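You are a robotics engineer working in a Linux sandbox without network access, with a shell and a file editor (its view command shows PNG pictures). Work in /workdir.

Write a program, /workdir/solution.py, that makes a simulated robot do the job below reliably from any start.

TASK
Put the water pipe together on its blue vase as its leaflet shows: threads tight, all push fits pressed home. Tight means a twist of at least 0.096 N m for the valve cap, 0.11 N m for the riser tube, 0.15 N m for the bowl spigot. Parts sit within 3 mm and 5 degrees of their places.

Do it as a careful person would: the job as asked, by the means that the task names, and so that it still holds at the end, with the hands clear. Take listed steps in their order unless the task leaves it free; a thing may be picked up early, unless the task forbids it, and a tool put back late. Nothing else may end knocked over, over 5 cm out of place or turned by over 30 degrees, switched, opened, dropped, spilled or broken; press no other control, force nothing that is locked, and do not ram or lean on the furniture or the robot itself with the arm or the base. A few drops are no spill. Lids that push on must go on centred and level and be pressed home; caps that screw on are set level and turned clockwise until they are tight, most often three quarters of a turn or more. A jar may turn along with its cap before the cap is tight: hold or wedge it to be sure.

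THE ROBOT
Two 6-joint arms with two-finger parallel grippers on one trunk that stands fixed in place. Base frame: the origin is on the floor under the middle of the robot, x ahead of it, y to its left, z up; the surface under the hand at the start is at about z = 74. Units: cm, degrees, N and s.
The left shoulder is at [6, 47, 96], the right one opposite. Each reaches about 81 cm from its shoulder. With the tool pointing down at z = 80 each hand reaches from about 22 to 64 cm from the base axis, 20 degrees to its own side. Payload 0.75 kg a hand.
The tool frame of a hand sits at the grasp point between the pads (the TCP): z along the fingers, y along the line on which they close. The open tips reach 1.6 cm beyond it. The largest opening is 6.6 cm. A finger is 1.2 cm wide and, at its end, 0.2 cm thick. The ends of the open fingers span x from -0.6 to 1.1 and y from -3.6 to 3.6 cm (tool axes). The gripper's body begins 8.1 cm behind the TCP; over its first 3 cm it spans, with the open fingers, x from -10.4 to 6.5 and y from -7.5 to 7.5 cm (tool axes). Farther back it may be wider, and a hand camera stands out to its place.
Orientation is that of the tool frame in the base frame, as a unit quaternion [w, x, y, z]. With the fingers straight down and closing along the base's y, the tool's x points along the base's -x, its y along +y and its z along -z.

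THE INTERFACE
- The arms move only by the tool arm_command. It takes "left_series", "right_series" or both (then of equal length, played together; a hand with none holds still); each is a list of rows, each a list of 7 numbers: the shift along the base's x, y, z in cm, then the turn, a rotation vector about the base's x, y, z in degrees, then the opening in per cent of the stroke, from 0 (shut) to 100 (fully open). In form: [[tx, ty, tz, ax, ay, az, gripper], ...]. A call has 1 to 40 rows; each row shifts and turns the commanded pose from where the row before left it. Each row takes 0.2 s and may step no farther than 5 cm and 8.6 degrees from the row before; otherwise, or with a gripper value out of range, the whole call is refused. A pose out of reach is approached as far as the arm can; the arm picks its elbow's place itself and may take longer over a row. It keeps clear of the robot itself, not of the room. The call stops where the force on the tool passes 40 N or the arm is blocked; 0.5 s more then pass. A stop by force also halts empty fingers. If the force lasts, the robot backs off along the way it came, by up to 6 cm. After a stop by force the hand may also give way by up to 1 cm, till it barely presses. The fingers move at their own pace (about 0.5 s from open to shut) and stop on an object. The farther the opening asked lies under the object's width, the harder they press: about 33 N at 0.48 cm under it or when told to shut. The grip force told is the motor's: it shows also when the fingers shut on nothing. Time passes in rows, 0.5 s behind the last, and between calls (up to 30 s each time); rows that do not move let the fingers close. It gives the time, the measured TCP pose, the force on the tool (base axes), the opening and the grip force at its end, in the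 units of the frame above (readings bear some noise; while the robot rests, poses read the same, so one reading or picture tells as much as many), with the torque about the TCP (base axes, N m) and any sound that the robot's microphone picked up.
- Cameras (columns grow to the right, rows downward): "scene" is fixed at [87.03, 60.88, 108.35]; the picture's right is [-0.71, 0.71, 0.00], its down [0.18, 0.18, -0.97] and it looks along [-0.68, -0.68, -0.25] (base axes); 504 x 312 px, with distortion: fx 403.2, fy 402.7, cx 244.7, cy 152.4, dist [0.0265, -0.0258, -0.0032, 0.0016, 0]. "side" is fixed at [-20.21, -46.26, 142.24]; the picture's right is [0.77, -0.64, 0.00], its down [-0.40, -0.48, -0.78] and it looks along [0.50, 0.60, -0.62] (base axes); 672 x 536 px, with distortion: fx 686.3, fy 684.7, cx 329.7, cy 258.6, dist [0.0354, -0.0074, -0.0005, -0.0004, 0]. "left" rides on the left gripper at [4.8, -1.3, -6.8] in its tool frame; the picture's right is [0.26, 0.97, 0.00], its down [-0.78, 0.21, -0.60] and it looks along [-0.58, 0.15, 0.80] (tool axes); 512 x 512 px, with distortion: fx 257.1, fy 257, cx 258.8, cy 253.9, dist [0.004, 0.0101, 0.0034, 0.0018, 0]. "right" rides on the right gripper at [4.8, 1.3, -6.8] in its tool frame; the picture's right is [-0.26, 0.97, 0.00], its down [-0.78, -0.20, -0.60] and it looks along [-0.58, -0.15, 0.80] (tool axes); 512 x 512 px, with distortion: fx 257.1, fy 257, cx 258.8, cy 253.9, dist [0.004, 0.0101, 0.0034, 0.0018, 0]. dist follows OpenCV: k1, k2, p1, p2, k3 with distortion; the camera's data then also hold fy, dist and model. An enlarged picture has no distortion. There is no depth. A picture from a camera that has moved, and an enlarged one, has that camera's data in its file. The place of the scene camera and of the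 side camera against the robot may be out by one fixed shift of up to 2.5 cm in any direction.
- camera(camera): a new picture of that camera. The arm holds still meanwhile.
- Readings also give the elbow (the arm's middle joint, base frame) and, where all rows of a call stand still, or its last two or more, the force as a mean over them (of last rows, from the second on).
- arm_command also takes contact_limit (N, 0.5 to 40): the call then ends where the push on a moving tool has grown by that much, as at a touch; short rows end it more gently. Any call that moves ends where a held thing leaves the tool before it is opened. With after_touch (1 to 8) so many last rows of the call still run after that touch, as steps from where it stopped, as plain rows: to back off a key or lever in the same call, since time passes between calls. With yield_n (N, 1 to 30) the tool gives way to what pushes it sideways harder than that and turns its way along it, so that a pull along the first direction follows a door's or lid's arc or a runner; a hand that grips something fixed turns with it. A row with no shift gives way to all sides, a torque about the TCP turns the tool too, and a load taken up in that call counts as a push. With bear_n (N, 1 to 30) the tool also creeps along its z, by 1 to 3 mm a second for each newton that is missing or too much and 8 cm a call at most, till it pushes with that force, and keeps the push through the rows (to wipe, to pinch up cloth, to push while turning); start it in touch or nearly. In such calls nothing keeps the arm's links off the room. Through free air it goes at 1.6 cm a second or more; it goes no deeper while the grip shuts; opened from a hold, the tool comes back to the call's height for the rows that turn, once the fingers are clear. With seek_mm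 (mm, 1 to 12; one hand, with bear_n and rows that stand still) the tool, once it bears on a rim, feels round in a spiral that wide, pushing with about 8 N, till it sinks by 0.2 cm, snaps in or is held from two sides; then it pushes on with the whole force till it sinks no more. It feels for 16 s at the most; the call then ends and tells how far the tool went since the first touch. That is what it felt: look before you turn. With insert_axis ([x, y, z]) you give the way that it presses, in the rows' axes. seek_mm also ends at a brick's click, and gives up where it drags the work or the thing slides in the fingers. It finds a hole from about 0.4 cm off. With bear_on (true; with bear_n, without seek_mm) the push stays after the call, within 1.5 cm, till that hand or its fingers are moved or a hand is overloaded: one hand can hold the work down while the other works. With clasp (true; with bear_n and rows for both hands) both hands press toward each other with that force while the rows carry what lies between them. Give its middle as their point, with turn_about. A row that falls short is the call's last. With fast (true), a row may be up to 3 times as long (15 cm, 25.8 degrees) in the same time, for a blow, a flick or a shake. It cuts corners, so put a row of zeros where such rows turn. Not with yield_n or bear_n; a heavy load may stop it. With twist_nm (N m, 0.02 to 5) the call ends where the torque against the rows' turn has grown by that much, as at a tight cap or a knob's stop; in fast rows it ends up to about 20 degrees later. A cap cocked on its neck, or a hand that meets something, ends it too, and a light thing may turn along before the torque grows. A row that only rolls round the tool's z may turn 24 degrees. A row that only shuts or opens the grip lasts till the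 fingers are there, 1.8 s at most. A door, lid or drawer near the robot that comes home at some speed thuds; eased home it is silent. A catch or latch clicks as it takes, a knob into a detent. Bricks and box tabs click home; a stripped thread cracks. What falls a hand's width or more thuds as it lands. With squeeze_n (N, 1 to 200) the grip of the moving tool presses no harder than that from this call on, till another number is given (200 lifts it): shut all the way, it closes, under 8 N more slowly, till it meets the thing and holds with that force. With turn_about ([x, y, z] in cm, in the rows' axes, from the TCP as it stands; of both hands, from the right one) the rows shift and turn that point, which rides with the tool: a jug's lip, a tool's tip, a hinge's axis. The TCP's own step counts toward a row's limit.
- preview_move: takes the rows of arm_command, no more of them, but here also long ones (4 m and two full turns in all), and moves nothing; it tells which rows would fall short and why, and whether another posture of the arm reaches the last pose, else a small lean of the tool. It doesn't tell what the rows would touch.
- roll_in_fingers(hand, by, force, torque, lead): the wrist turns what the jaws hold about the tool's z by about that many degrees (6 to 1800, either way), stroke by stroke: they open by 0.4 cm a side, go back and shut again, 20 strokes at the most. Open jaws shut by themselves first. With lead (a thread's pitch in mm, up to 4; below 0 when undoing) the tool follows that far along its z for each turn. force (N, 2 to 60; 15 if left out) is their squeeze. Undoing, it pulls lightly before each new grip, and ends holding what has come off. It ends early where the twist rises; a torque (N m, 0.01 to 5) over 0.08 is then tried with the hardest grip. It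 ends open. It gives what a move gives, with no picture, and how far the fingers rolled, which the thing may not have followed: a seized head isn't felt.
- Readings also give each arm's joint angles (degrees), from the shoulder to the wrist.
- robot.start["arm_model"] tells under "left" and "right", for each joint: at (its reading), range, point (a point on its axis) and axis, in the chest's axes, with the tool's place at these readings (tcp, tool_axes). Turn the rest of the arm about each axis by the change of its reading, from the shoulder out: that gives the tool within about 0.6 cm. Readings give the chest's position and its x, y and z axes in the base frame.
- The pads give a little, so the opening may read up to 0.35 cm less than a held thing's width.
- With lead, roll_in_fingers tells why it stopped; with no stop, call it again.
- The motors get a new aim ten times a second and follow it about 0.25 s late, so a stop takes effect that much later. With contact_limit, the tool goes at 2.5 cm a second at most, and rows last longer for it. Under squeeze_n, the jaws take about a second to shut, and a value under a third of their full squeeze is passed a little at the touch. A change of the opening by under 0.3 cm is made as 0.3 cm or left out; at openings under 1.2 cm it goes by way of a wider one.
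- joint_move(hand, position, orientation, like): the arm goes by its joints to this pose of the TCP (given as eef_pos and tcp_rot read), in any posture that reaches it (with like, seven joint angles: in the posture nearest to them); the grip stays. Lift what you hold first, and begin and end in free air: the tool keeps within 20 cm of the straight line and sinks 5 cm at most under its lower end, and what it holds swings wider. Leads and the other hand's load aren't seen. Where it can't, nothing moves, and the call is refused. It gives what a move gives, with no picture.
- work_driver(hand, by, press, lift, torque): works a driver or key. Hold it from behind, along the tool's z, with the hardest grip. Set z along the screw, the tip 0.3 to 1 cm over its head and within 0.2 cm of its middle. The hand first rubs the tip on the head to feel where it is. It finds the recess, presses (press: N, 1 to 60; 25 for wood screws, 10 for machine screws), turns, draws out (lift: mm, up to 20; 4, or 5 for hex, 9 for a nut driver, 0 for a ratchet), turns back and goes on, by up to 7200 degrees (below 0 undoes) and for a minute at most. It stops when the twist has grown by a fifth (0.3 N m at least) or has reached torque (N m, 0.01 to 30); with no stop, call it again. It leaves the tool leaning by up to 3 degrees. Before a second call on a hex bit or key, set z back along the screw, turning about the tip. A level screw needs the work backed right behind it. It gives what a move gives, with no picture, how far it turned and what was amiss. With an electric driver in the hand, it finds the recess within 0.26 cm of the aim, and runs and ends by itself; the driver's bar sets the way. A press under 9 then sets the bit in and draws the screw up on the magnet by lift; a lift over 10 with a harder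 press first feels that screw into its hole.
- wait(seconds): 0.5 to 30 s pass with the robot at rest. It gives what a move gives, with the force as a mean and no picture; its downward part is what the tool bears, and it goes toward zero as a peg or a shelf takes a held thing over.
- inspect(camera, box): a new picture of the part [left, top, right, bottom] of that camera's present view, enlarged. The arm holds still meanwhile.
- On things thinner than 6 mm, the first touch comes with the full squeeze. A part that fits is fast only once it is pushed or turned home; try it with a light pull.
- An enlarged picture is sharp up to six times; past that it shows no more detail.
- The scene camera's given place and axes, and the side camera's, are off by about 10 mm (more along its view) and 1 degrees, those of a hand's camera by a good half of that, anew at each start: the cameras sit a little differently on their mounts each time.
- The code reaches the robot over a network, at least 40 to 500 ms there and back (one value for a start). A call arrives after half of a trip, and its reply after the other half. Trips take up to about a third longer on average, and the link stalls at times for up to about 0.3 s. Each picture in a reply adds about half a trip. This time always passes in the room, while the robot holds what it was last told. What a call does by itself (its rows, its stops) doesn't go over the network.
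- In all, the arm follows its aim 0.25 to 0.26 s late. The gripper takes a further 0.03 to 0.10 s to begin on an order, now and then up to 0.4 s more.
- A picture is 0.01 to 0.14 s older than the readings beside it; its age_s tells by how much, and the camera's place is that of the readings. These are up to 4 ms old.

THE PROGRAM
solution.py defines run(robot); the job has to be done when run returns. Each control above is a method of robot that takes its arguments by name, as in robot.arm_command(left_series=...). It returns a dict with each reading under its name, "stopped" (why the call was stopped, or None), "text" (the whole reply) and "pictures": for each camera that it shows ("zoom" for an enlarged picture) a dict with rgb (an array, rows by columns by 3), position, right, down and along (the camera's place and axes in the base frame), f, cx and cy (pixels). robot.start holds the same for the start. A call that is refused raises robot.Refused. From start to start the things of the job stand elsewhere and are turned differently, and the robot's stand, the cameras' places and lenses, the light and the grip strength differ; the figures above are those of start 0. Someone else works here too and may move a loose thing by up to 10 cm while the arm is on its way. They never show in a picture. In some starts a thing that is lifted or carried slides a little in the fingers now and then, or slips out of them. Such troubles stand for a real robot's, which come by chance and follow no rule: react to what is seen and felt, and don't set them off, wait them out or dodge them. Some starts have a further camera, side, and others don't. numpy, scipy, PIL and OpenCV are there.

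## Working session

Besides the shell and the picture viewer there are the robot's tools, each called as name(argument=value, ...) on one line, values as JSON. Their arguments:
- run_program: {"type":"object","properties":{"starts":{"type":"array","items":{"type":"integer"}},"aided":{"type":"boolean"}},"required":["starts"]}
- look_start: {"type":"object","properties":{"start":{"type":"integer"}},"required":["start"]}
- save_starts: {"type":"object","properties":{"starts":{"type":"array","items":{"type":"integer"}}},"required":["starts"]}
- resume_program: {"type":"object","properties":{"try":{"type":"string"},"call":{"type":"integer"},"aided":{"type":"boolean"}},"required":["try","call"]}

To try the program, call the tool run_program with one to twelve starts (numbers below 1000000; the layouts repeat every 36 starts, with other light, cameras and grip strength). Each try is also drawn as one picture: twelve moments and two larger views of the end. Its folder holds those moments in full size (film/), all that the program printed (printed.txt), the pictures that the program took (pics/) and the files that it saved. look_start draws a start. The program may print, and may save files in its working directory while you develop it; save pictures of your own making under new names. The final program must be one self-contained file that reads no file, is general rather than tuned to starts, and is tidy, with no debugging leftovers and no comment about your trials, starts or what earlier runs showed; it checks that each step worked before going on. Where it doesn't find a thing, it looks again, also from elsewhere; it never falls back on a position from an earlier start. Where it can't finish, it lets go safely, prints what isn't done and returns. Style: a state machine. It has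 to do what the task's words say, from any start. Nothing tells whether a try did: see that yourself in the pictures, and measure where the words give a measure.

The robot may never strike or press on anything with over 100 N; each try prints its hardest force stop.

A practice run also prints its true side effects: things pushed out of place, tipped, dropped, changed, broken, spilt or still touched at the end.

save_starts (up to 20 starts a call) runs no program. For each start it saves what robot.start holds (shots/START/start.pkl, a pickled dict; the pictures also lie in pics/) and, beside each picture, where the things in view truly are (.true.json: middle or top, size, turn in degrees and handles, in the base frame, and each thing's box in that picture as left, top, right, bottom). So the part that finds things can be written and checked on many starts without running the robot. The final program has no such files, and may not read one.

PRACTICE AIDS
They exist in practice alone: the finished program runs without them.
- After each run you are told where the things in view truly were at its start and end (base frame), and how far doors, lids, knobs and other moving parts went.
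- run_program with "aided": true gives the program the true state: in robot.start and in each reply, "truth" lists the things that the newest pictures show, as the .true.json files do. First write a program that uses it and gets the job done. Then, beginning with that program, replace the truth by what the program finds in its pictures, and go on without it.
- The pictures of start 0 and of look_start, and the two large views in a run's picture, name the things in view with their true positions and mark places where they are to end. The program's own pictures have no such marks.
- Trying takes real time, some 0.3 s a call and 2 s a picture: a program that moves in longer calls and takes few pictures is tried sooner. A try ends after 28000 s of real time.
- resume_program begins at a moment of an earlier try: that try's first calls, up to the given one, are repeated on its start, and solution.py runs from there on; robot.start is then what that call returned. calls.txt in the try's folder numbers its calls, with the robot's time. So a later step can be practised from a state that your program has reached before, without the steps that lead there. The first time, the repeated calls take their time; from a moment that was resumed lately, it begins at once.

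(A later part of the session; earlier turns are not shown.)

```bash
cd /workdir/dev; cat src/k_job.py
```

```text
# ---------------------------------------------------------------- the job, as a state machine

class Job(Planner):
    """Each state is a method that does one piece of work, checks it and returns the next state.

    survey -> arrange -> choose, which starts one of these chains; each of them leads back to choose:
        make_site -> take -> carry -> set_down       moves the vase, or a part that is in the way
        tug, swivel                                  drag a part into reach, turn the pipe
        take -> carry -> (offer -> take -> carry) -> fit    sets a part on its seat, if need be from hand to hand
        fasten -> (press | steady -> screw) -> confirm      makes it fast and looks that it is home
    When all parts are on, choose leads to finish. Any trouble leads to recover, and too much of it to give_up.
    """

    TRIES, STATES = 9, 150

    def __init__(self, robot):
        super().__init__(robot)
        self.mishaps = (Trouble, robot.Refused, ArithmeticError, IndexError, ValueError)
        self.tries, self.carries, self.pressed, self.pops = 0, 0, [], 0
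        self.errand, self.replan, self.arrive, self.checks = None, None, None, collections.Counter()
        self.worker, self.target, self.arc, self.ready, self.states = self.arms[0], None, None, False, 0

    def run(self):
        state = self.survey
        while state:
            state = self.attempt(state)

    def attempt(self, state):
        """Runs a state; each of the leaflet's steps may take only so many tries and so many states."""
        self.states += 1
        try:
            return self.give_up if self.states == self.STATES else state()
        except self.mishaps as trouble:
            print(f"In '{state.__name__}': {trouble}.")
            self.tries += 1
            return self.recover if self.tries < self.TRIES else self.give_up

    # ------------------------------------------------------------ finding and planning

    def survey(self):
        for arm in self.arms:
            self.calibrate(arm)
        self.search(list(SHAPES), 24)
        self.face_leaflet()
        self.world.relax()
        for thing in sorted(self.world.known(), key=lambda thing: -thing.trust):
            self.world.settle(thing, 3.0)
        self.floor = TABLE
        self.chart.fence(np.vstack([cloud(thing.name, thing.pose) for thing in self.loose() + [self.things["vase"]]]))
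        return self.arrange

    def arrange(self):
        """Settles where the pipe is to stand."""
        self.site, self.ready = self.things["vase"].pose.p, False
        if self.awkwardness(self.site) > 5 or self.bumped() or not self.sited():
            self.site = self.best_site()
        return self.choose

    def choose(self):
        if not self.todo:
            return self.finish
        step, vase = self.todo[0], self.things["vase"]
        thing = self.things[step.name]
        for part in self.loose():
            part.trust *= sunk(part.name, part.pose) < 1.2
        seen_once = [self.things[each.name] for each in self.todo if self.things[each.name].sightings]
        for needed in (vase, *(arm.held for arm in self.arms if arm.held), *seen_once, thing):
            if needed.trust <= SURE:
                self.find_again(needed)
        if any(arm.held for arm in self.arms):
            return self.carry
        if self.hub_bare() and abs(self.skew()) > (60 if thing.parent else 18) and self.tries < 4:
            return self.swivel
        if self.entered(step):
            return self.fasten
        if not self.ready:
            return self.make_site
        if not self.sited() and step is STEPS[0]:
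            return self.arrange
        self.site = vase.pose.p
        return self.begin(functools.partial(self.fitting, step), self.fit, thing)

    def make_site(self):
        """Clears the pipe's site and its surroundings, part by part, and then brings the vase there."""
        if self.bumped():
            return self.arrange
        for thing in self.loose():
            plan = functools.partial(self.clearing, thing)
            self.checks[thing.name] += 1
            if self.on_site(thing) or self.checks[thing.name] < 4 and self.hemmed(thing) and (plan() or not self.picks(thing)):
                return self.begin(plan, self.set_down, thing)
            self.checks[thing.name] = 4
        if not self.sited():
            return self.begin(self.siting, self.set_down, self.things["vase"])
        self.ready, self.tries = True, self.tries // 2
        return self.choose

    def siting(self):
        vase = self.things["vase"]
        if self.bumped():
            return None
        return self.errand_to(vase, self.picks(vase), [Pose(p=self.site) @ spin for spin in SPINS], 7.0)

    def begin(self, plan, arrive, thing):
        """Starts the planned errand or, if there is none, one that eases the way for it."""
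        self.errand, self.replan, self.arrive = plan(), plan, arrive
        if self.errand:
            return self.take
        self.tries += 1
        if self.tries < self.TRIES:
            self.errand = self.easing(thing)
            if self.errand:
                eased = self.errand.thing
                self.replan, self.arrive = functools.partial(self.clearing, eased, thing.middle, eased.middle), self.set_down
                return self.take
            self.errand = self.tugging(thing)
            if self.errand:
                return self.tug
        thing.trust = SURE
        raise Trouble(f"no way was found to bring the {thing.name} to its place")

    # ------------------------------------------------------------ taking and carrying

    def grasp(self, arm, thing, grip, start):
        """Closes a hand on a thing, steering by its own camera; gives where the thing then lies in the fingers."""
        def tool():
            return thing.like(start) @ grip.pose

        arm.opening, planned = grip.opening, tool()
        self.approach(arm, backed(planned, 5), planned.shifted(3 * EZ), planned)
        for back in (2.2, 0.6):
            thing.base.loosen(variances([0.1, 0.1, 0.03], 1.0 if thing.base is thing else 0.3))
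            self.make_sure(arm, thing, insist=back > 1)
            if norm(tool().p - planned.p) > 1.2 or norm(rotvec(tool().R @ planned.R.T)) > 30:
                raise Trouble(f"the {thing.name} is not where it was")
            arm.reach(backed(tool(), back), 0.2 + back / 10)
        arm.reach(tool(), 0.13)
        if grip.low:
            arm.glide(arm.tool.pose.shifted(-0.35 * EZ), 0.3, free=False)
        arm.set_fingers(grip.closing)
        for rise in (0.15, 0.25, 0.35):
            if thing.name == "ball" and arm.width > grip.width - 0.06:  # The fingers have met its post, which is wider.
                arm.set_fingers(grip.opening)
                arm.reach(tool().shifted(rise * EZ), 0.05)
                arm.set_fingers(grip.closing)
        if not grip.holds(arm.width):
            thing.base.jostle()
            raise Trouble(f"the fingers closed to {arm.width} cm at the {thing.name}")
        return grip.pose.inv.shifted((arm.tool.pose.inv @ (tool() @ PINCH) - PINCH) * [1, 0, 1])

    def take(self):
        arm, thing = self.errand.arm, self.errand.thing
        lie = self.grasp(arm, thing, self.errand.grip, self.errand.start)
        if thing is self.newest and thing.base.name == "vase" and self.entered(self.todo[0]):
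            self.let_go(arm)  # From close by it has proved to be in its seat, where it may be fast already.
            return self.choose
        thing.put(arm.tool.pose @ lie, variances(0.05, 1.0), arm.tool)
        if self.errand.grip.closing:
            thing.shape = Squashed(thing.shape, lie.R[1], arm.width / self.errand.grip.width)
        thing.jostle()
        arm.held, self.carries = thing, 0
        if arm.other.held:
            self.let_go(arm.other)
        elif arm.glide(lifted(arm, thing), 1.5, free=False):
            thing.put(self.errand.start, variances(0.4, 4.0))
            thing.trust, arm.held = SURE, None
            raise Trouble(f"the {thing.name} did not come up")
        arm.claims = arm.other.claims = []
        self.make_sure(arm, thing)
        return self.carry

    def tug(self):
        """Drags a part that cannot be taken where it lies, and looks for it anew."""
        arm, thing = self.errand.arm, self.errand.thing
        shift = self.errand.goal.p - self.errand.start.p
        self.grasp(arm, thing, self.errand.grip, self.errand.start)
        start, rise = arm.tool.pose, (0.5 if self.errand.grip.closing else 2) * HOVER * EZ
        thing.put(thing.pose.shifted(shift), variances(1.0, 10.0))
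        thing.trust, arm.claims = SURE, []
        for pose in (start.shifted(rise), start.shifted(shift + rise), start.shifted(shift)):
            if arm.glide(pose, 0.6, free=False):
                break
        arm.resync()
        self.let_go(arm)
        arm.glide(arm.tool.pose.shifted(3 * EZ), 1.5)
        self.find_again(thing)
        return self.choose

    def carry(self):
        """Plans anew from the way in which the part truly lies in the fingers; one that keeps failing is put down."""
        thing, self.carries = self.errand.thing, self.carries + 1
        self.errand = self.replan() if self.carries < 5 else None
        if not self.errand:
            self.replan, self.arrive = functools.partial(self.clearing, thing), self.set_down
            self.errand, self.tries = self.replan() or self.dumping(self.holder(thing)), self.tries + 1
        if not self.errand:
            return self.give_up
        return self.offer if self.errand.onward else self.arrive

    def offer(self):
        """Holds a part out to the other hand; if it has turned in the fingers on the way, the plan is made anew."""
        errand, thing = self.errand, self.errand.thing
        self.tries += 0.5
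        if self.tries >= self.TRIES:
            raise Trouble(f"the {thing.name} went from hand to hand without a useful grip")
        self.approach(errand.arm, *[self.carrying(errand.goal)] * 2)
        thing.jostle()
        self.make_sure(errand.arm, thing, insist=False)
        if norm(rotvec(thing.like(errand.goal).R @ errand.goal.R.T)) > 7 and self.carries < 3:
            return self.carry
        self.errand = errand.onward
        return self.take

    def carrying(self, pose):
        """The tool's pose that gives the held thing this pose, turned about its axis as planned."""
        errand = self.errand
        return spun_like(pose, errand.goal @ errand.grip.pose @ errand.thing.local) @ errand.thing.local.inv

    def let_go(self, arm):
        arm.held, arm.steadies = None, False
        arm.set_fingers(arm.width + 1.1)
        arm.glide(backed(arm.tool.pose, 4.0), 1.5)
        arm.claims = []

    def set_down(self):
        arm, thing, goal = self.errand.arm, self.errand.thing, self.errand.goal
        self.approach(arm, self.carrying(goal.shifted(5 * EZ)), self.carrying(goal))
        for _ in range(3):
            thing.jostle()
            self.make_sure(arm, thing, insist=False)
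            if angle(thing.pose.axis, goal.axis) < 8:
                break
            arm.glide(self.carrying(goal.shifted(5 * EZ)))
        self.bumps.append(thing.middle)
        arm.reach(self.carrying(goal.shifted(HOVER * EZ)), 0.2, pace=1.5)
        arm.glide(self.carrying(goal.shifted(-1.5 * HOVER * EZ)), 0.3, free=False)
        thing.put(resting(thing.name, thing.pose), variances([0.3, 0.3, 0.1], 2.0))
        self.let_go(arm)
        self.make_sure(arm, thing)
        self.world.settle(thing)
        if thing.name != "vase" or angle(thing.pose.axis, EZ) < 3:
            self.bumps.pop()
        return self.choose

    # ------------------------------------------------------------ fitting and fastening

    def height(self, step):
        """How far a part is above its seat."""
        return (self.seat(step).inv @ self.things[step.name].middle)[2] - SHAPES[step.name].middle[2]

    def entered(self, step):
        """Whether a part is in or on the mouth of its seat."""
        local = self.seat(step).inv @ self.things[step.name].pose
        foot = local @ ((step.mouth - step.entry) * EZ)
        return norm(foot[:2]) < 0.55 and -0.6 < self.height(step) < step.entry - 0.05 and local.axis[2] > 0.9

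    def attach(self, step, height, shift, tilt):
        """Takes a part to sit this high over its seat, give or take a shift (cm) and a tilt (degrees)."""
        thing = self.things[step.name]
        pose = spun_like(self.seat(step) @ Pose(p=height * EZ), thing.pose)
        thing.put(pose, variances([shift, shift, 3 * shift], [tilt, tilt, 30]), self.things[step.onto])
        self.world.pin(thing, pose, 99, [99, 99, 1])

    def fit(self):
        step, arm, thing, vase = self.todo[0], self.errand.arm, self.errand.thing, self.things["vase"]

        def tool(height):
            return self.carrying(self.seat(step) @ Pose(p=height * EZ))

        def inspect(camera):
            low, high = self.seat(step) @ ((step.mouth - 2) * EZ), thing.pose @ (thing.shape.height * EZ)
            pipe, part = self.look_at_pipe(camera, (low + high) / 2, max(norm(high - low) / 2, min(thing.shape.radius, 4)) + 1.5)
            return self.expect_pipe(camera) if pipe is False else part

        def lower(depth):
            """Goes down into the seat's mouth; a part that rests on the rim is edged toward the middle."""
            aside = np.zeros(3)
            for _ in range(7):
                arm.glide(tool(step.entry - depth).shifted(aside), min(0.3 + depth / 4, 0.6), free=False)
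                thing.jostle(0.3)
                vase.jostle(0.1)
                inspect(arm.other)
                if step.name == "ball" or self.height(step) < step.entry - 0.12:
                    return
                aside = np.clip(aside + (self.seat(step) @ foot - thing.pose @ foot) * [1, 1, 0], -0.5, 0.5)
            raise Trouble(f"the {thing.name} did not go in")

        foot = (step.mouth - step.entry) * EZ
        self.approach(arm, tool(step.mouth + 2.5), tool(0))
        thing.jostle()
        vase.jostle(0.5)
        seen = [inspect(arm)]
        for height in (step.mouth + 1.0, step.entry + 0.5):
            self.watch(arm.other, thing, self.things[step.onto], self.seat(step) @ ((step.mouth + 1) * EZ))
            seen += [self.expect_pipe(arm.other), inspect(arm.other)]
            if verdict(seen) is False or len(seen) > 3 and not any(seen):
                thing.trust = SURE
                raise Trouble(f"the {thing.name} was not seen where it should be")
            arm.reach(tool(height), 0.15, thing.local @ foot)
        thing.jostle(0.15)
        inspect(arm)
        inspect(arm.other)
        arm.reach(tool(step.entry + 0.3), 0.07, thing.local @ foot)
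        for depth in (0.17,) if step.name == "ball" else (0.5, step.entry - 0.15):
            lower(depth)
        self.attach(step, self.height(step) if step.snaps or step.torque else 0, 0.06, 1.5)
        self.let_go(arm)
        vase.jostle(0.3)
        inspect(arm.other)
        self.worker = arm
        return self.choose

    def fasten(self):
        step = self.target = self.todo[0]
        return self.press if step.snaps else self.steady if step.torque else self.confirm

    def come_over(self, step, arm, ways, z):
        """Brings the open fingers over a seated part and looks at it; gives the height from which they can leave."""
        thing = self.things[step.name]
        clear = self.height(step) + thing.shape.height - z
        tools = [self.seat(step) @ way for way in ways[::-1]]
        self.approach(arm, backed(tools[-1].shifted(0.5 * EZ), clear + 2.0), *tools)
        thing.base.jostle(0.4)
        if not self.expect_pipe(arm) or thing is not self.newest:
            self.make_sure(arm, thing, insist=False)
        return clear

    def expect_pipe(self, arm):
        """Makes sure that the pipe has not plainly moved; tells whether the newest part was seen on it."""
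        pipe, part = self.look_at_pipe(arm, astray=self.newest.base.name != "vase")
        if pipe is False:
            self.things["vase"].trust = SURE
            raise Trouble("the pipe was not seen where it should be")
        return part

    def press(self):
        """Pushes a part home with the fingertips, harder and harder; above the hub only until it snaps."""
        step = self.target
        top, opening = step.press
        self.pressed.append(step)
        tilts, dislike = (range(-72, 73, 12), 0.25) if step is HUB else (range(-24, 25, 4), 0.5)
        cost, arm, way = min(((costs.min() + dislike * abs(tilt), arm, ways[costs.argmin()]) for tilt in tilts
                              for arm, ways, costs in self.over(step, top, opening, tilt=tilt)), key=first)
        if cost == np.inf and step not in self.todo:
            return self.confirm
        if cost == np.inf:
            raise Trouble(f"neither hand can get at the {step.name} from above")

        def tool(height):
            return (self.seat(step) @ way.shifted(height * EZ)).shifted(aside)

        arm.opening = max(opening, 3.5)
        clear = self.come_over(step, arm, [way], top)
        arm.opening, aside = opening, self.righting() * (step is HEAD)
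        for back in (clear - self.height(step), 0.0):
            arm.reach(backed(tool(self.height(step) + 0.5), back), 0.1 if back else 0.13)
        arm.glide(tool(self.height(step)), 0.4, free=False)
        snaps = self.world.sounds["snap"]
        for force in (10, 18, 25, 31, 36, 41, 45):
            if arm.lean(tool(arm.tool.pose.p[2] - tool(0).p[2]), force) or arm.force[2] > 31:
                break
            if step in STEPS[2:] and self.world.sounds["snap"] > snaps and self.unsnapped() <= 0:
                break
        arm.lean(arm.tool.pose, 0)
        arm.glide(backed(tool(0.8), clear + 2.5))
        self.worker = arm
        return self.confirm

    def righting(self):
        """How far beside the pipe's axis to press on the floor of the head, so that its higher side goes down."""
        lean = (self.things["head"].pose.axis - self.seat(HEAD).axis) * [1, 1, 0]
        return lean * (4.5 - 0.8 / max(norm(lean), 0.05))

    def unsnapped(self):
        """How many of the push fits so far were not heard to snap home, or were heard to pop out again."""
        fits = sum(step.snaps for step in STEPS if step not in self.todo[1:])
        return fits - self.world.sounds["snap"] + self.world.sounds["pop"]

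    def hub_bare(self):
        """Whether the hub is in and can be got at from above."""
        return HUB not in self.todo and not self.things["riser"].parent

    def swivel(self):
        """Turns the pipe by its hub until the hose port is handy to hold."""
        vase, z, count, arcs = self.things["vase"], 9.6, round(self.skew() / 15), []
        for arm, ways, costs in self.over(HUB, z, Arm.STROKE, *self.pipe()):
            for i, j in itertools.product(range(len(ways)), repeat=2):
                if abs(ways[i].R[1, 1]) > 0.99 and i != j:
                    run = np.linspace(i, j, abs(j - i) + 1).round().astype(int)
                    arcs.append((costs[run].max() + 3 * abs(j - i - count), arm, [ways[k] for k in run]))
        cost, arm, arc = min(arcs, key=first)
        self.tries += 1
        if cost == np.inf:
            raise Trouble("neither hand has room to turn the pipe")
        arm.spread()
        clear = self.come_over(HUB, arm, arc, z)
        arm.reach(self.seat(HUB) @ arc[0], 0.15)
        arm.set_fingers(0)
        before = arm.tool.pose
        arm.move([arm.tool.solve(pose.R, pose.p, arm.tool.q)[0] for pose in (self.seat(HUB) @ way for way in arc)], 1.0, False)
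        vase.local = vase.local.turned(rot(EZ * rotvec(arm.tool.pose.R @ before.R.T)), vase.local.p)
        vase.jostle()
        arm.resync()
        arm.set_fingers(Arm.STROKE)
        arm.glide(arm.tool.pose.shifted((clear + 2.5) * EZ))
        self.expect_pipe(arm)
        return self.choose

    def steady(self):
        """Has one hand hold the hub, which would else turn along with a thread."""
        step, hub = self.todo[0], self.things["hub"]
        cost, self.arc, hold = self.turning(step)
        if cost == np.inf:
            raise Trouble(f"the hands have no room to turn the {step.name} and to hold the hub")
        self.grasp(hold.arm, hub, hold.grip, hub.pose)
        hold.arm.steadies, self.worker = True, hold.arm.other
        return self.screw

    def screw(self):
        """Turns a part stroke by stroke, until two strokes in a row have ended at more than its torque."""
        step, arm, arc = self.todo[0], self.worker, self.arc
        thing, vase, (z, width), start = self.things[step.name], self.things["vase"], step.pinch, self.seat(step)

        def tool(turn, height):
            return spun_like(self.seat(step), start) @ Pose(rot(-EZ * turn)) @ arc[0].shifted(max(height, 0) * EZ)

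        def twist(turn, height, push=0.0):
            pose = tool(turn, height)
            arm.move([arm.tool.solve(pose.R, pose.p, arm.tool.q)[0]], 1.0, False, push)
            return arm.torque[2]

        def stroke(height, stiff):
            turn, twists = 0, [0.0]
            while turn < 15 * len(arc) - 15 and stiff < 9 and arm.width > width - 0.45:
                turn += 5 if stiff else 15 - turn % 15
                twists.append(twist(turn, height, 4.0) - idle)
                stiff = stiff + 1 if twists[-1] > 0.07 else 0
                if min(twists[-2:]) > step.torque + 0.05:
                    return min(twists[-2:])
            return 0.0

        arm.opening, ends = width + AMPLE, [0.0]
        clear = self.come_over(step, arm, arc, z)
        idle = np.mean([twist(turn, clear + 2.5) for turn in range(8, 40, 7)])
        for _ in range(100 // (len(arc) - 1) + 4):
            arm.opening = width + SCANT
            arm.reach(tool(0, self.height(step)), 0.12)
            arm.set_fingers(0)
            if abs(arm.width - width + 0.15) > 0.4:
                raise Trouble(f"the fingers closed to {arm.width} cm at the {step.name}")
            ends.append(stroke(self.height(step), int(ends[-1] > 0)))
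            arm.set_fingers(width + SCANT)
            arm.resync()
            thing.loosen(variances([0.03, 0.03, 0.1], 1.0 + angle(thing.local.axis, EZ)))
            vase.loosen_about(thing.middle, variances([0.2, 0.2, 0.01], [0.05, 0.05, 4.0]))
            self.expect_pipe(arm)
            if min(ends[-2:]) > 0:
                print(f"The {step.name} took a twist of {max(ends[-2:]):.2f} N m.")
                arm.glide(arm.tool.pose.shifted((clear + 2) * EZ))
                self.let_go(arm.other)
                return self.confirm
            if norm(rotvec(self.seat(step).R @ start.R.T)) > 8 + len(arc):
                raise Trouble(f"the pipe turned along with the {step.name}")
            twist(0, self.height(step) + 0.15)
        raise Trouble(f"the {step.name} did not come tight")

    def in_place(self, step, arm):
        """Whether a camera shows a part sitting on its seat; of the ball only the colour can be seen."""
        thing = self.things[step.name]
        if step.name == "ball":
            shot = Shot(self.world, arm, arm.box_round(thing.middle, 2.0))
            return shot.tint(shot.match(thing, thing.shape), thing.name) > 0.3
        thing.loosen(variances([0.05, 0.05, 0.3], 2.0))
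        seen = all(map(any, zip(self.look_at_pipe(arm), self.look_at_pipe(arm, thing.middle - EZ, thing.shape.radius + 3))))
        return seen and self.entered(step) and self.height(step) < 0.22 and angle(thing.local.axis, EZ) < 4.5

    def witnesses(self, step):
        """The arms whose cameras may show a part, first as they stand and then from other sides."""
        arm, sights = self.worker.other, []
        yield self.worker if step.name == "ball" else arm
        self.worker.claims = []
        for camera in (arm, arm, self.worker):
            sights.append(self.watch(camera, self.newest, self.things[step.onto], shunned=sights))
            yield camera

    def suspect(self, step):
        """The part to press next, if any. A push beside the pipe's axis can lever the white seal out, with a pop."""
        heard, self.pops = self.pops, self.world.sounds["pop"]
        levered = self.pops > heard and self.unsnapped() > 0 or any(each in OFF_AXIS for each in self.pressed[-1:])
        if levered and step is not STEPS[0] and len(self.pressed) < 12:
            return HUB
        for each, presses in ((step, 1 + step.snaps), (OFF_AXIS[-1], 1)):
            if self.unsnapped() > 0 and each.press and each not in self.todo[1:] and self.pressed.count(each) < presses:
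                return each
        return None

    def confirm(self):
        step = self.todo[0]
        self.target = self.suspect(step)
        if self.target:
            return self.press
        self.things["vase"].jostle(0.4)
        self.world.settle(self.things["vase"])
        if not any(self.in_place(step, arm) for arm in self.witnesses(step)):
            self.newest.trust = SURE
            raise Trouble(f"the {step.name} was not seen to sit in its place")
        if step is HEAD and angle(self.newest.local.axis, EZ) > 1.0 and self.pressed.count(HEAD) < 4:
            return self.fasten
        if self.unsnapped() > 0:
            print(f"The {step.name} sits in its place, but one of the push fits was not heard to snap home.")
        self.world.sounds["snap"] += self.unsnapped()
        self.attach(step, 0.0, 0.015, 0.25)
        self.todo.pop(0)
        self.tries, self.states, self.pressed, self.worker.failures, self.worker.other.failures = 0, 0, [], [], []
        return self.choose

    # ------------------------------------------------------------ getting out of trouble, and ending

    def recover(self):
        """Frees empty fingers and backs each hand out to where it began its close work."""
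        if self.floor > TABLE:
            return self.survey
        for arm in sorted(self.arms, key=lambda arm: arm.steadies):
            arm.resync()
            claims, arm.claims = arm.claims, []
            if arm.steadies:
                self.let_go(arm)
            elif claims:
                arm.failures.append(arm.tool.at(claims[-1]))
                if not arm.held:
                    arm.set_fingers(arm.width + 0.8)
                here, outside = arm.tool.pose, arm.tool.at(claims[0]).p
                out = unit(outside - arm.failures[-1].p)
                arm.glide(here.shifted(out * (out @ (outside - here.p))), free=False)
        if self.newest.base.name == "vase":
            self.things["vase"].trust = SURE
            if not self.entered(self.todo[0]):
                self.newest.trust = SURE
        return self.choose

    def give_up(self):
        """Backs the hands out and puts down what they hold."""
        with contextlib.suppress(*self.mishaps):
            self.recover()
        for arm in self.arms * 3:
            with contextlib.suppress(*self.mishaps):
                self.errand = arm.held and self.dumping(arm)
                if self.errand:
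                    low = self.carrying(self.errand.goal)
                    self.approach(arm, low.shifted(5 * EZ), low)
                    arm.glide(low, 0.5, free=False)
                    self.let_go(arm)
        return self.finish

    def finish(self):
        for arm in self.arms:
            with contextlib.suppress(*self.mishaps):
                self.park(arm)
        print("Not done: " + ", ".join(step.name for step in self.todo) if self.todo else "The water pipe is put together.")


def run(robot):
    Job(robot).run()
```

```bash
cd /workdir/dev; cat src/j_errands.py; grep -n "class Chart" -A95 src/*.py | cut -d- -f3- | head -140
```

```text
# ---------------------------------------------------------------- choosing places and errands

HOVER = 0.3


def footprint(thing):
    return norm((thing.pose @ thing.shape.corners - thing.middle)[:, :2], axis=1).max()


def lift(thing):
    """How far a part has to rise before it is free; a raised one may stand in or round something."""
    raised = thing.middle[2] > TABLE + 5 and thing.name != "vase"
    return max([4.5] + [step.mouth + 2 for step in STEPS if raised and step.name == thing.name])


def lifted(arm, thing):
    """The tool's pose once it has lifted a thing; the vase is too heavy to be lifted straight up at arm's length."""
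    inward = (arm.model.shoulder - arm.tool.pose.p) * [1, 1, 0]
    nearer = max(norm(inward) - 64, 0) * (thing.name == "vase")
    return arm.tool.pose.shifted((lift(thing) + min(nearer, 1.5)) * EZ + nearer * unit(inward))


def put_downs(name, grip):
    """The poses in which a part can be put down with a grip, those that leave it upright and the hand above it first."""
    def slant(pose):
        return (pose @ grip.pose).axis[2] - 0.6 * pose.axis[2]

    return sorted((min((resting(name, rest @ Pose(rot(EZ * spin))) for spin in range(0, 360, 5)), key=slant)
                   for rest in rests(name)), key=slant)


class Planner(Crew):
    """Chooses the pipe's site, places to put parts down, and the hands and grips that take them there."""

    def __init__(self, robot):
        super().__init__(robot)
        self.site, self.bumps = None, []

    def loose(self):
        return [thing for thing in self.world.known() if not thing.parent and thing.name not in FIXTURES + ("vase",)]

    def distances(self, things):
        """For each square of the chart, the level distance to the nearest of these things."""
        points = np.vstack([cloud(thing.name, thing.pose) for thing in things] + [np.zeros((1, 3))])
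        return cKDTree(np.unique(points[:, :2].round(1), axis=0)).query(self.chart.spots[..., :2])[0]

    def free_table(self):
        """For each square, how far the table round it is known to be free of all but the kit's own parts."""
        fixtures = self.distances([thing for thing in self.world.known() if thing.name in FIXTURES])
        bumps = [norm((self.chart.spots - bump)[..., :2], axis=-1) for bump in self.bumps]
        return np.min([fixtures, self.chart.away(self.chart.clutter()) + 1, self.chart.inside + 3, *bumps], 0)

    def spans(self, spots):
        """The level distances of spots from the nearer shoulder and from the farther one."""
        return np.sort([norm((spots - arm.model.shoulder)[..., :2], axis=-1) for arm in self.arms], 0)

    def awkwardness(self, spots):
        """How badly the pipe would stand at these spots for one arm to work from above while the other watches."""
        near, far = self.spans(spots)
        cramped = np.maximum(38 - near, 0) + 0.8 * np.maximum(35 - spots[..., 0], 0)
        return 3 * np.maximum(near - 49.5, 0) + 0.4 * np.maximum(far - 68, 0) + cramped

    def best_site(self):
        vase = self.things["vase"]
        cost = self.awkwardness(self.chart.spots) + 0.05 * norm(self.chart.spots - vase.pose.p, axis=-1)
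        cost += 10 * np.maximum(7.5 - self.free_table(), 0)
        for name, room in (("rack", 9), ("leaflet", 10)):
            cost += np.maximum(room - self.distances([self.things[name]] * self.things[name].known), 0)
        for thing in self.loose():
            distance = self.distances([thing])
            cost += (2.5 + 3 * (thing.name in ("hub", "dish"))) * (distance < 7.0) + 0.7 * (distance < 9)
        return self.chart.spots[np.unravel_index(cost.argmin(), cost.shape)]

    @contextlib.contextmanager
    def foreseeing(self, thing):
        """Has the room count as taken that the pipe will fill and overhang by the time that a part is due."""
        stages = [stage for stage, step in enumerate(STEPS) if step.name == thing.name]
        columns = [peg(6.0, (0, 11 + 1.4 * stage)) if stage > 1 else SHAPES["vase"] for stage in stages]
        self.reserved = [self.site + column.surface(0.7)[0] for column in columns]
        yield
        self.reserved = []

    def sited(self):
        vase = self.things["vase"].pose
        return norm(self.site - vase.p) < 2 and angle(vase.axis, EZ) < 3

    def bumped(self):
        """Whether a thing has met something unseen on being put down at the site."""
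        return any(norm((bump - self.site)[:2]) < 2 for bump in self.bumps)

    def on_site(self, thing):
        return not self.sited() and self.chart.read(self.distances([thing]), self.site[None])[0] < 6.9

    def hemmed(self, thing):
        """Whether a part will be hard to get at once the pipe stands on its site."""
        if norm(thing.middle - self.site) > 25 + thing.shape.radius or thing.name == "ball":
            return False
        now = min(map(price, self.picks(thing, *self.loose())), default=np.inf)
        with self.foreseeing(thing):
            return min(map(price, self.picks(thing, self.things["vase"], *self.loose())), default=np.inf) > now + 6

    def holder(self, thing):
        return next((arm for arm in self.arms if arm.held is thing), None)

    def picks(self, thing, *unless):
        """The ways to take a part from where it is, or else the way in which it is held."""
        arm = self.holder(thing)
        if arm:
            return [Way(0.0, arm, Grip(thing.local.inv, arm.width, 1.1), thing.pose)]
        spaces, found = [self.space(arm, thing, *unless) for arm in self.arms], []
        for play, every in ((AMPLE, 15), (SCANT, 4)):
            if sum(way.cost < 10 for way in found) < 3:
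                found += [way for space in spaces for way in space.ways(
                    grips(thing.name, play), alike(thing.name, thing.pose, every), lift(thing), BALANCE.get(thing.name))]
        return found

    def errand_to(self, thing, picks, goals, rise):
        """The best errand that brings a part to one of some poses, from which it can rise so far, or None."""
        spaces = {arm: self.space(arm, thing) for arm in self.arms}
        errands, place = [], (goals, rise, BALANCE.get(thing.name))
        for arm in self.arms:
            own = {pick.grip: pick for pick in picks if pick.arm is arm}
            errands += [Errand(thing, own[put.grip], put) for put in spaces[arm].ways(own, *place)]
        best = min(errands, key=price, default=None)
        if not picks or thing.name == "vase" or best and best.cost < min(map(price, picks)) + 9:
            return best
        puts = [put for arm in {pick.arm.other for pick in picks} for put in spaces[arm].ways(grips(thing.name, AMPLE), *place)]
        pairs = sorted(((pick.cost + put.cost, pick, put) for pick in picks for put in puts if pick.arm is not put.arm), key=first)
        relays = (meeting(thing, spaces, pick, put) for cost, pick, put in pairs[:400] if not best or cost + 5 < best.cost)
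        return min([*errands, *itertools.islice(filter(None, relays), 3)], key=price, default=None)

    def fitting(self, step):
        thing = self.things[step.name]
        with self.foreseeing(thing):
            picks = self.picks(thing)
        return self.errand_to(thing, picks or self.picks(thing), [self.seat(step) @ spin for spin in SPINS], step.mouth + 2)

    def free_places(self, thing, shunned):
        """Spots with room for a part, away from the site and from some other spots, the handiest first."""
        shunned += (self.site,) * (thing.name != "vase")
        others = self.distances([other for other in self.loose() + [self.things["vase"]] if other is not thing])
        room = np.min([others, self.free_table(), *(norm(self.chart.spots - spot, axis=-1) - 8.5 for spot in shunned)], 0)
        near, far = self.spans(self.chart.spots)
        cost = 12 / np.clip(room - footprint(thing), 0.01, 4.0) + (np.maximum(near - 50, 0) / 4) ** 2
        cost += norm(self.chart.spots - thing.middle, axis=-1) / 15 + np.clip(far - 62, 0, 15) * (thing is self.newest)
        while cost.min() < 40:
            spot = self.chart.spots[np.unravel_index(cost.argmin(), cost.shape)]
            cost[norm(self.chart.spots - spot, axis=-1) < 4] = np.inf
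            yield spot

    def clearing(self, thing, *shunned):
        """The errand that takes a part to a free place, or None."""
        picks = self.picks(thing)
        choice = put_downs(thing.name, min(picks, key=first).grip) if picks else []
        for rest in choice[:2 if thing.name in LONG or thing.parent else 1]:
            for spot in itertools.islice(self.free_places(thing, shunned), 8):
                moved = rest.shifted((spot - rest @ thing.pivot) * [1, 1, 0] + HOVER * EZ)
                with self.foreseeing(thing):
                    errand = self.errand_to(thing, picks, [moved.turned(spin.R, spot) for spin in SPINS], 4.0)
                if errand:
                    return errand
        return None

    def dumping(self, arm):
        """The last way to get rid of a held thing: to lower it onto a free place as it hangs; or None."""
        thing, pick = arm.held, self.picks(arm.held)[0]
        attitudes = [Pose(tool_axes(0, tilt)) @ thing.local for tilt in (0, -20, 20, -40, 40)]
        for rest in sorted(attitudes, key=lambda rest: angle(rest.axis, resting(thing.name, rest).axis)):
            for spot, gap in itertools.product(itertools.islice(self.free_places(thing, ()), 12), (HOVER, 1.0, 2.0)):
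                moved = rest.shifted([*(spot - rest @ thing.pivot)[:2], TABLE + gap - cloud(thing.name, rest)[:, 2].min()])
                for put in self.space(arm, thing).ways([pick.grip], [moved.turned(spin.R, spot) for spin in SPINS], 4.0):
                    return Errand(thing, pick, put)
        return None

    def easing(self, thing):
        """The errand that brings a part to a handier place, or else takes away a neighbour that hems it in."""
        errand, count = self.clearing(thing, thing.middle), len(self.picks(thing))
        near = sorted(self.loose(), key=lambda other: norm(other.middle - thing.middle) - other.shape.radius)
        for other in [other for other in near if other.name not in (thing.name, "ball")][:3]:
            if not errand and len(self.picks(thing, other)) > 2 * count:
                errand = self.clearing(other, thing.middle, other.middle)
        return errand

    def tugging(self, thing):
        """The errand that drags a part over the table, nearer to an arm and away from the rack, or None."""
        body, others = cloud(thing.name, thing.pose)[::3], self.space(self.arms[0], thing).tree
        shade = np.maximum(12 - self.distances([self.things["rack"], self.things["vase"]]), 0)
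        shade += 2 * np.maximum(self.spans(self.chart.spots)[0] - 62, 0) + 3 * np.maximum(1 - self.free_table(), 0)
        drags, errands = [], []
        for azimuth, length in itertools.product(range(0, 360, 15), (5, 9, 13)):
            shift = length * level(azimuth)
            gaps = np.array([others.query(body + share * shift)[0].min() for share in np.linspace(0, 1, length + 1)])
            if gaps[1:].min() > min(gaps[0] - 0.1, 0.5):
                drags.append((self.chart.read(shade, body + shift).mean() + 2 / (gaps[2:].min() + 0.3) + length / 5, shift))
        for arm in self.arms * bool(drags):
            space = self.space(arm, thing)
            for nip in sorted(self.space(arm).nips(thing), key=first)[:20]:
                tools = [(nip.pose @ nip.grip.pose).shifted(share * shift + HOVER * EZ) for _, shift in drags for share in (0.3, 0.6, 1)]
                costs = space.rate(tools, 2.0, 1.0).reshape(-1, 3).max(1) / 2 + list(map(first, drags))
                if nip.grip.closing:
                    costs[[abs(unit(shift) @ tools[0].R[:, 1]) < 0.9 for _, shift in drags]] = np.inf
                errands.append(Errand(thing, nip, Way(costs.min(), arm, nip.grip, nip.pose.shifted(drags[costs.argmin()][1]))))
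        return min((errand for errand in errands if errand.cost < np.inf), key=price, default=None)

    def over(self, step, z, opening, *unless, tilt=0):
        """For each arm, the tool's poses over a seat, in clockwise order, and what each of them costs."""
        ways = [spin @ on_tiptoe(tool_axes(0, tilt), z) for spin in SPINS]
        for arm in self.arms:
            tools = [self.seat(step) @ way for way in ways]
            rolls = [arm.model.side * arm.tool.solve(tool.R, tool.p)[0][5] for tool in tools]
            order = [i for i in np.argsort(rolls) if abs(rolls[i]) < 168]
            space = self.space(arm, self.things[step.name], *unless)
            yield arm, [ways[i] for i in order], space.rate([tools[i].shifted(0.3 * EZ) for i in order], opening, 0.5)

    def skew(self):
        """How far the pipe has to turn clockwise for the farther arm to hold it by its hose port, clear of the trunk."""
        hub = self.things["hub"]
        toward = max((arm.model.shoulder - hub.middle for arm in self.arms), key=norm) + 10 * EX
        return wrap(heading(hub.pose.R[:, 0]) - heading(toward))

    def turning(self, step):
        """The best way for one hand to turn a part while the other holds the hub, as (cost, arc, hold)."""
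        hub, (z, width), found = self.things["hub"], step.pinch, [(np.inf, None, None)]
        beside_ports = [grip for grip in grips("hub", AMPLE) + grips("hub", SCANT) if grip.width > 2.35 and grip.pose.axis[0] < -0.7]
        for arm, ways, costs in self.over(step, z, width + SCANT):
            sweep = [Grip(self.seat(step) @ way, width, SCANT) for way in ways]
            for hold in self.space(arm.other, hub).ways(beside_ports, [hub.pose], 0.0) if costs.min() < np.inf else ():
                free = [cost < costs.min() + 4 and hands_gap(hold.grip.at(hub.pose), grip) > 0.25 for cost, grip in zip(costs, sweep)]
                found += [(costs[run].mean() + hold.cost / 2 + 40 / (len(ways[run]) - 1), ways[run], hold)
                          for run, in ndimage.find_objects(ndimage.label(free)[0]) if len(ways[run]) > 2]
        return min(found, key=first)
src/g_sight.py:171:class Chart:
    """What the pictures have shown of the table top, in squares of 1 cm."""

    def __init__(self):
        x, y = np.meshgrid(*(np.arange(low, high + 1) for low, high in WORK_SPACE.T), indexing="ij")
        self.spots = np.stack([x, y, np.full(x.shape, TABLE)], -1)
        self.seen, self.bare, self.searched, self.inside = np.zeros((4, *x.shape))

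    def add(self, shot):
        points = shot.camera.pose.inv @ self.spots
        uv = shot.view.project(points)
        seen = shot.view.holds(uv) & (sample(shot.beside(shot.blockers()).astype(np.float32), uv) > 0.5)
        seen = seen * np.clip((60 - norm(points, axis=-1)) / 20, 0, 1)
        self.seen += seen
        self.searched += seen
        self.bare += seen * (sample(shot.view.colour, uv)[..., 1] < 0.22)

    def wipe(self, spot, radius):
        stale = (norm((self.spots - spot)[..., :2], axis=-1) < radius) & (self.bare < 0.1 * self.seen)
        self.seen[stale] = 0

    def away(self, squares):
        """For each square, the distance to the nearest of these."""
        return ndimage.distance_transform_edt(~squares) if squares.any() else np.full(squares.shape, 99.0)

    def fence(self, points):
        """Notes how far each square lies inside the area that these points span."""
        sides = ConvexHull(points[:, :2]).equations
        self.inside = -(self.spots[..., :2] @ sides[:, :2].T + sides[:, 2]).max(-1)

    def clutter(self):
        """Squares on which something other than the table or a known thing was seen, and unseen ones beyond the fence."""
        return ndimage.binary_opening(np.where(self.seen > 0.3, self.bare < 0.1 * self.seen, self.inside < -4), np.ones((2, 2)))

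    def read(self, values, points):
        return ndimage.map_coordinates(values, np.moveaxis(points[..., :2] - WORK_SPACE[0], -1, 0), order=1, mode="nearest")


class World:
    def __init__(self, robot):
        self.belief, self.chart, self.sounds = Belief(), Chart(), collections.Counter()
        self.arms = [Arm(robot, self.belief, self.sounds, hand) for hand in HANDS]
        self.arms[0].other, self.arms[1].other = self.arms[::-1]
        self.things = {name: Thing(self.belief, name) for name in SHAPES}

    def known(self):
        return [thing for thing in self.things.values() if thing.known]

    def solids(self):
        hands = [(shape, arm.tool.pose) for arm in self.arms for shape in fingers(round(arm.width, 2))]
        return hands + [(thing.shape, thing.pose) for thing in self.known()]

    def pin(self, thing, pose, shift, turn, limit=20.0):
        """Learns that a thing has a pose, along those of the room's axes for which the deviation is small."""
        slopes, noise = thing.slopes(thing.middle), variances(shift, turn)
        miss = difference(pose, thing.pose, thing.pivot)
        if self.belief.surprise(slopes, miss, noise) < limit:
            self.belief.learn(slopes, miss, noise)

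    def settle(self, thing, slack=1.0):
        """Learns that a thing rests on the table, if it seems to."""
        pose = resting(thing.name, thing.pose)
        upright = abs(pose.axis[2]) > 0.99
        rack = self.things["rack"]
        if thing.name == "ball" and sunk("ball", thing.pose) < 0:
            return
        if upright or rack.known and norm(rack.middle - thing.middle) > 13:
            self.pin(thing, pose, slack * np.array([9, 9, 0.03 if upright else 0.08]),
                     slack * np.array([0.2, 0.2, 90]) if upright else 90, limit=14.0)

    def relax(self):
        """Lets newer pictures count for more than older ones."""
        for arm in self.arms:
            arm.tool.relax(0.004)
        for thing in self.known():
            if not thing.parent:
                thing.loosen(variances(0.05, 0.4))

    def doubt_between(self, frame, other, point):
        slopes = frame.slopes(point) - other.slopes(point)
        return slopes @ self.belief.doubt @ slopes.T

    def check(self, shot, thing, mover=None, least=0.36):
        """Looks for a thing where it should be: the fit if it is there, None if it is out of sight, else False.

        The mover is the frame that takes the blame if the thing shows clearly better a little way off.
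        """
        fit = shot.match(thing, thing.shape)
        if fit.share < (0.15 if fit.score > 0.65 else 0.3) and fit.outline.length < 10:
            return None
        if mover and fit.score < 0.62:
            moved = shot.match(thing, thing.shape, variances(0.5, 6.0))
            if moved.score > max(fit.score + 0.12, 0.5) and moved.share > max(0.8 * fit.share, 0.3):
                fit = moved
                mover.jostle()
        if 0.36 <= fit.score < least:
```

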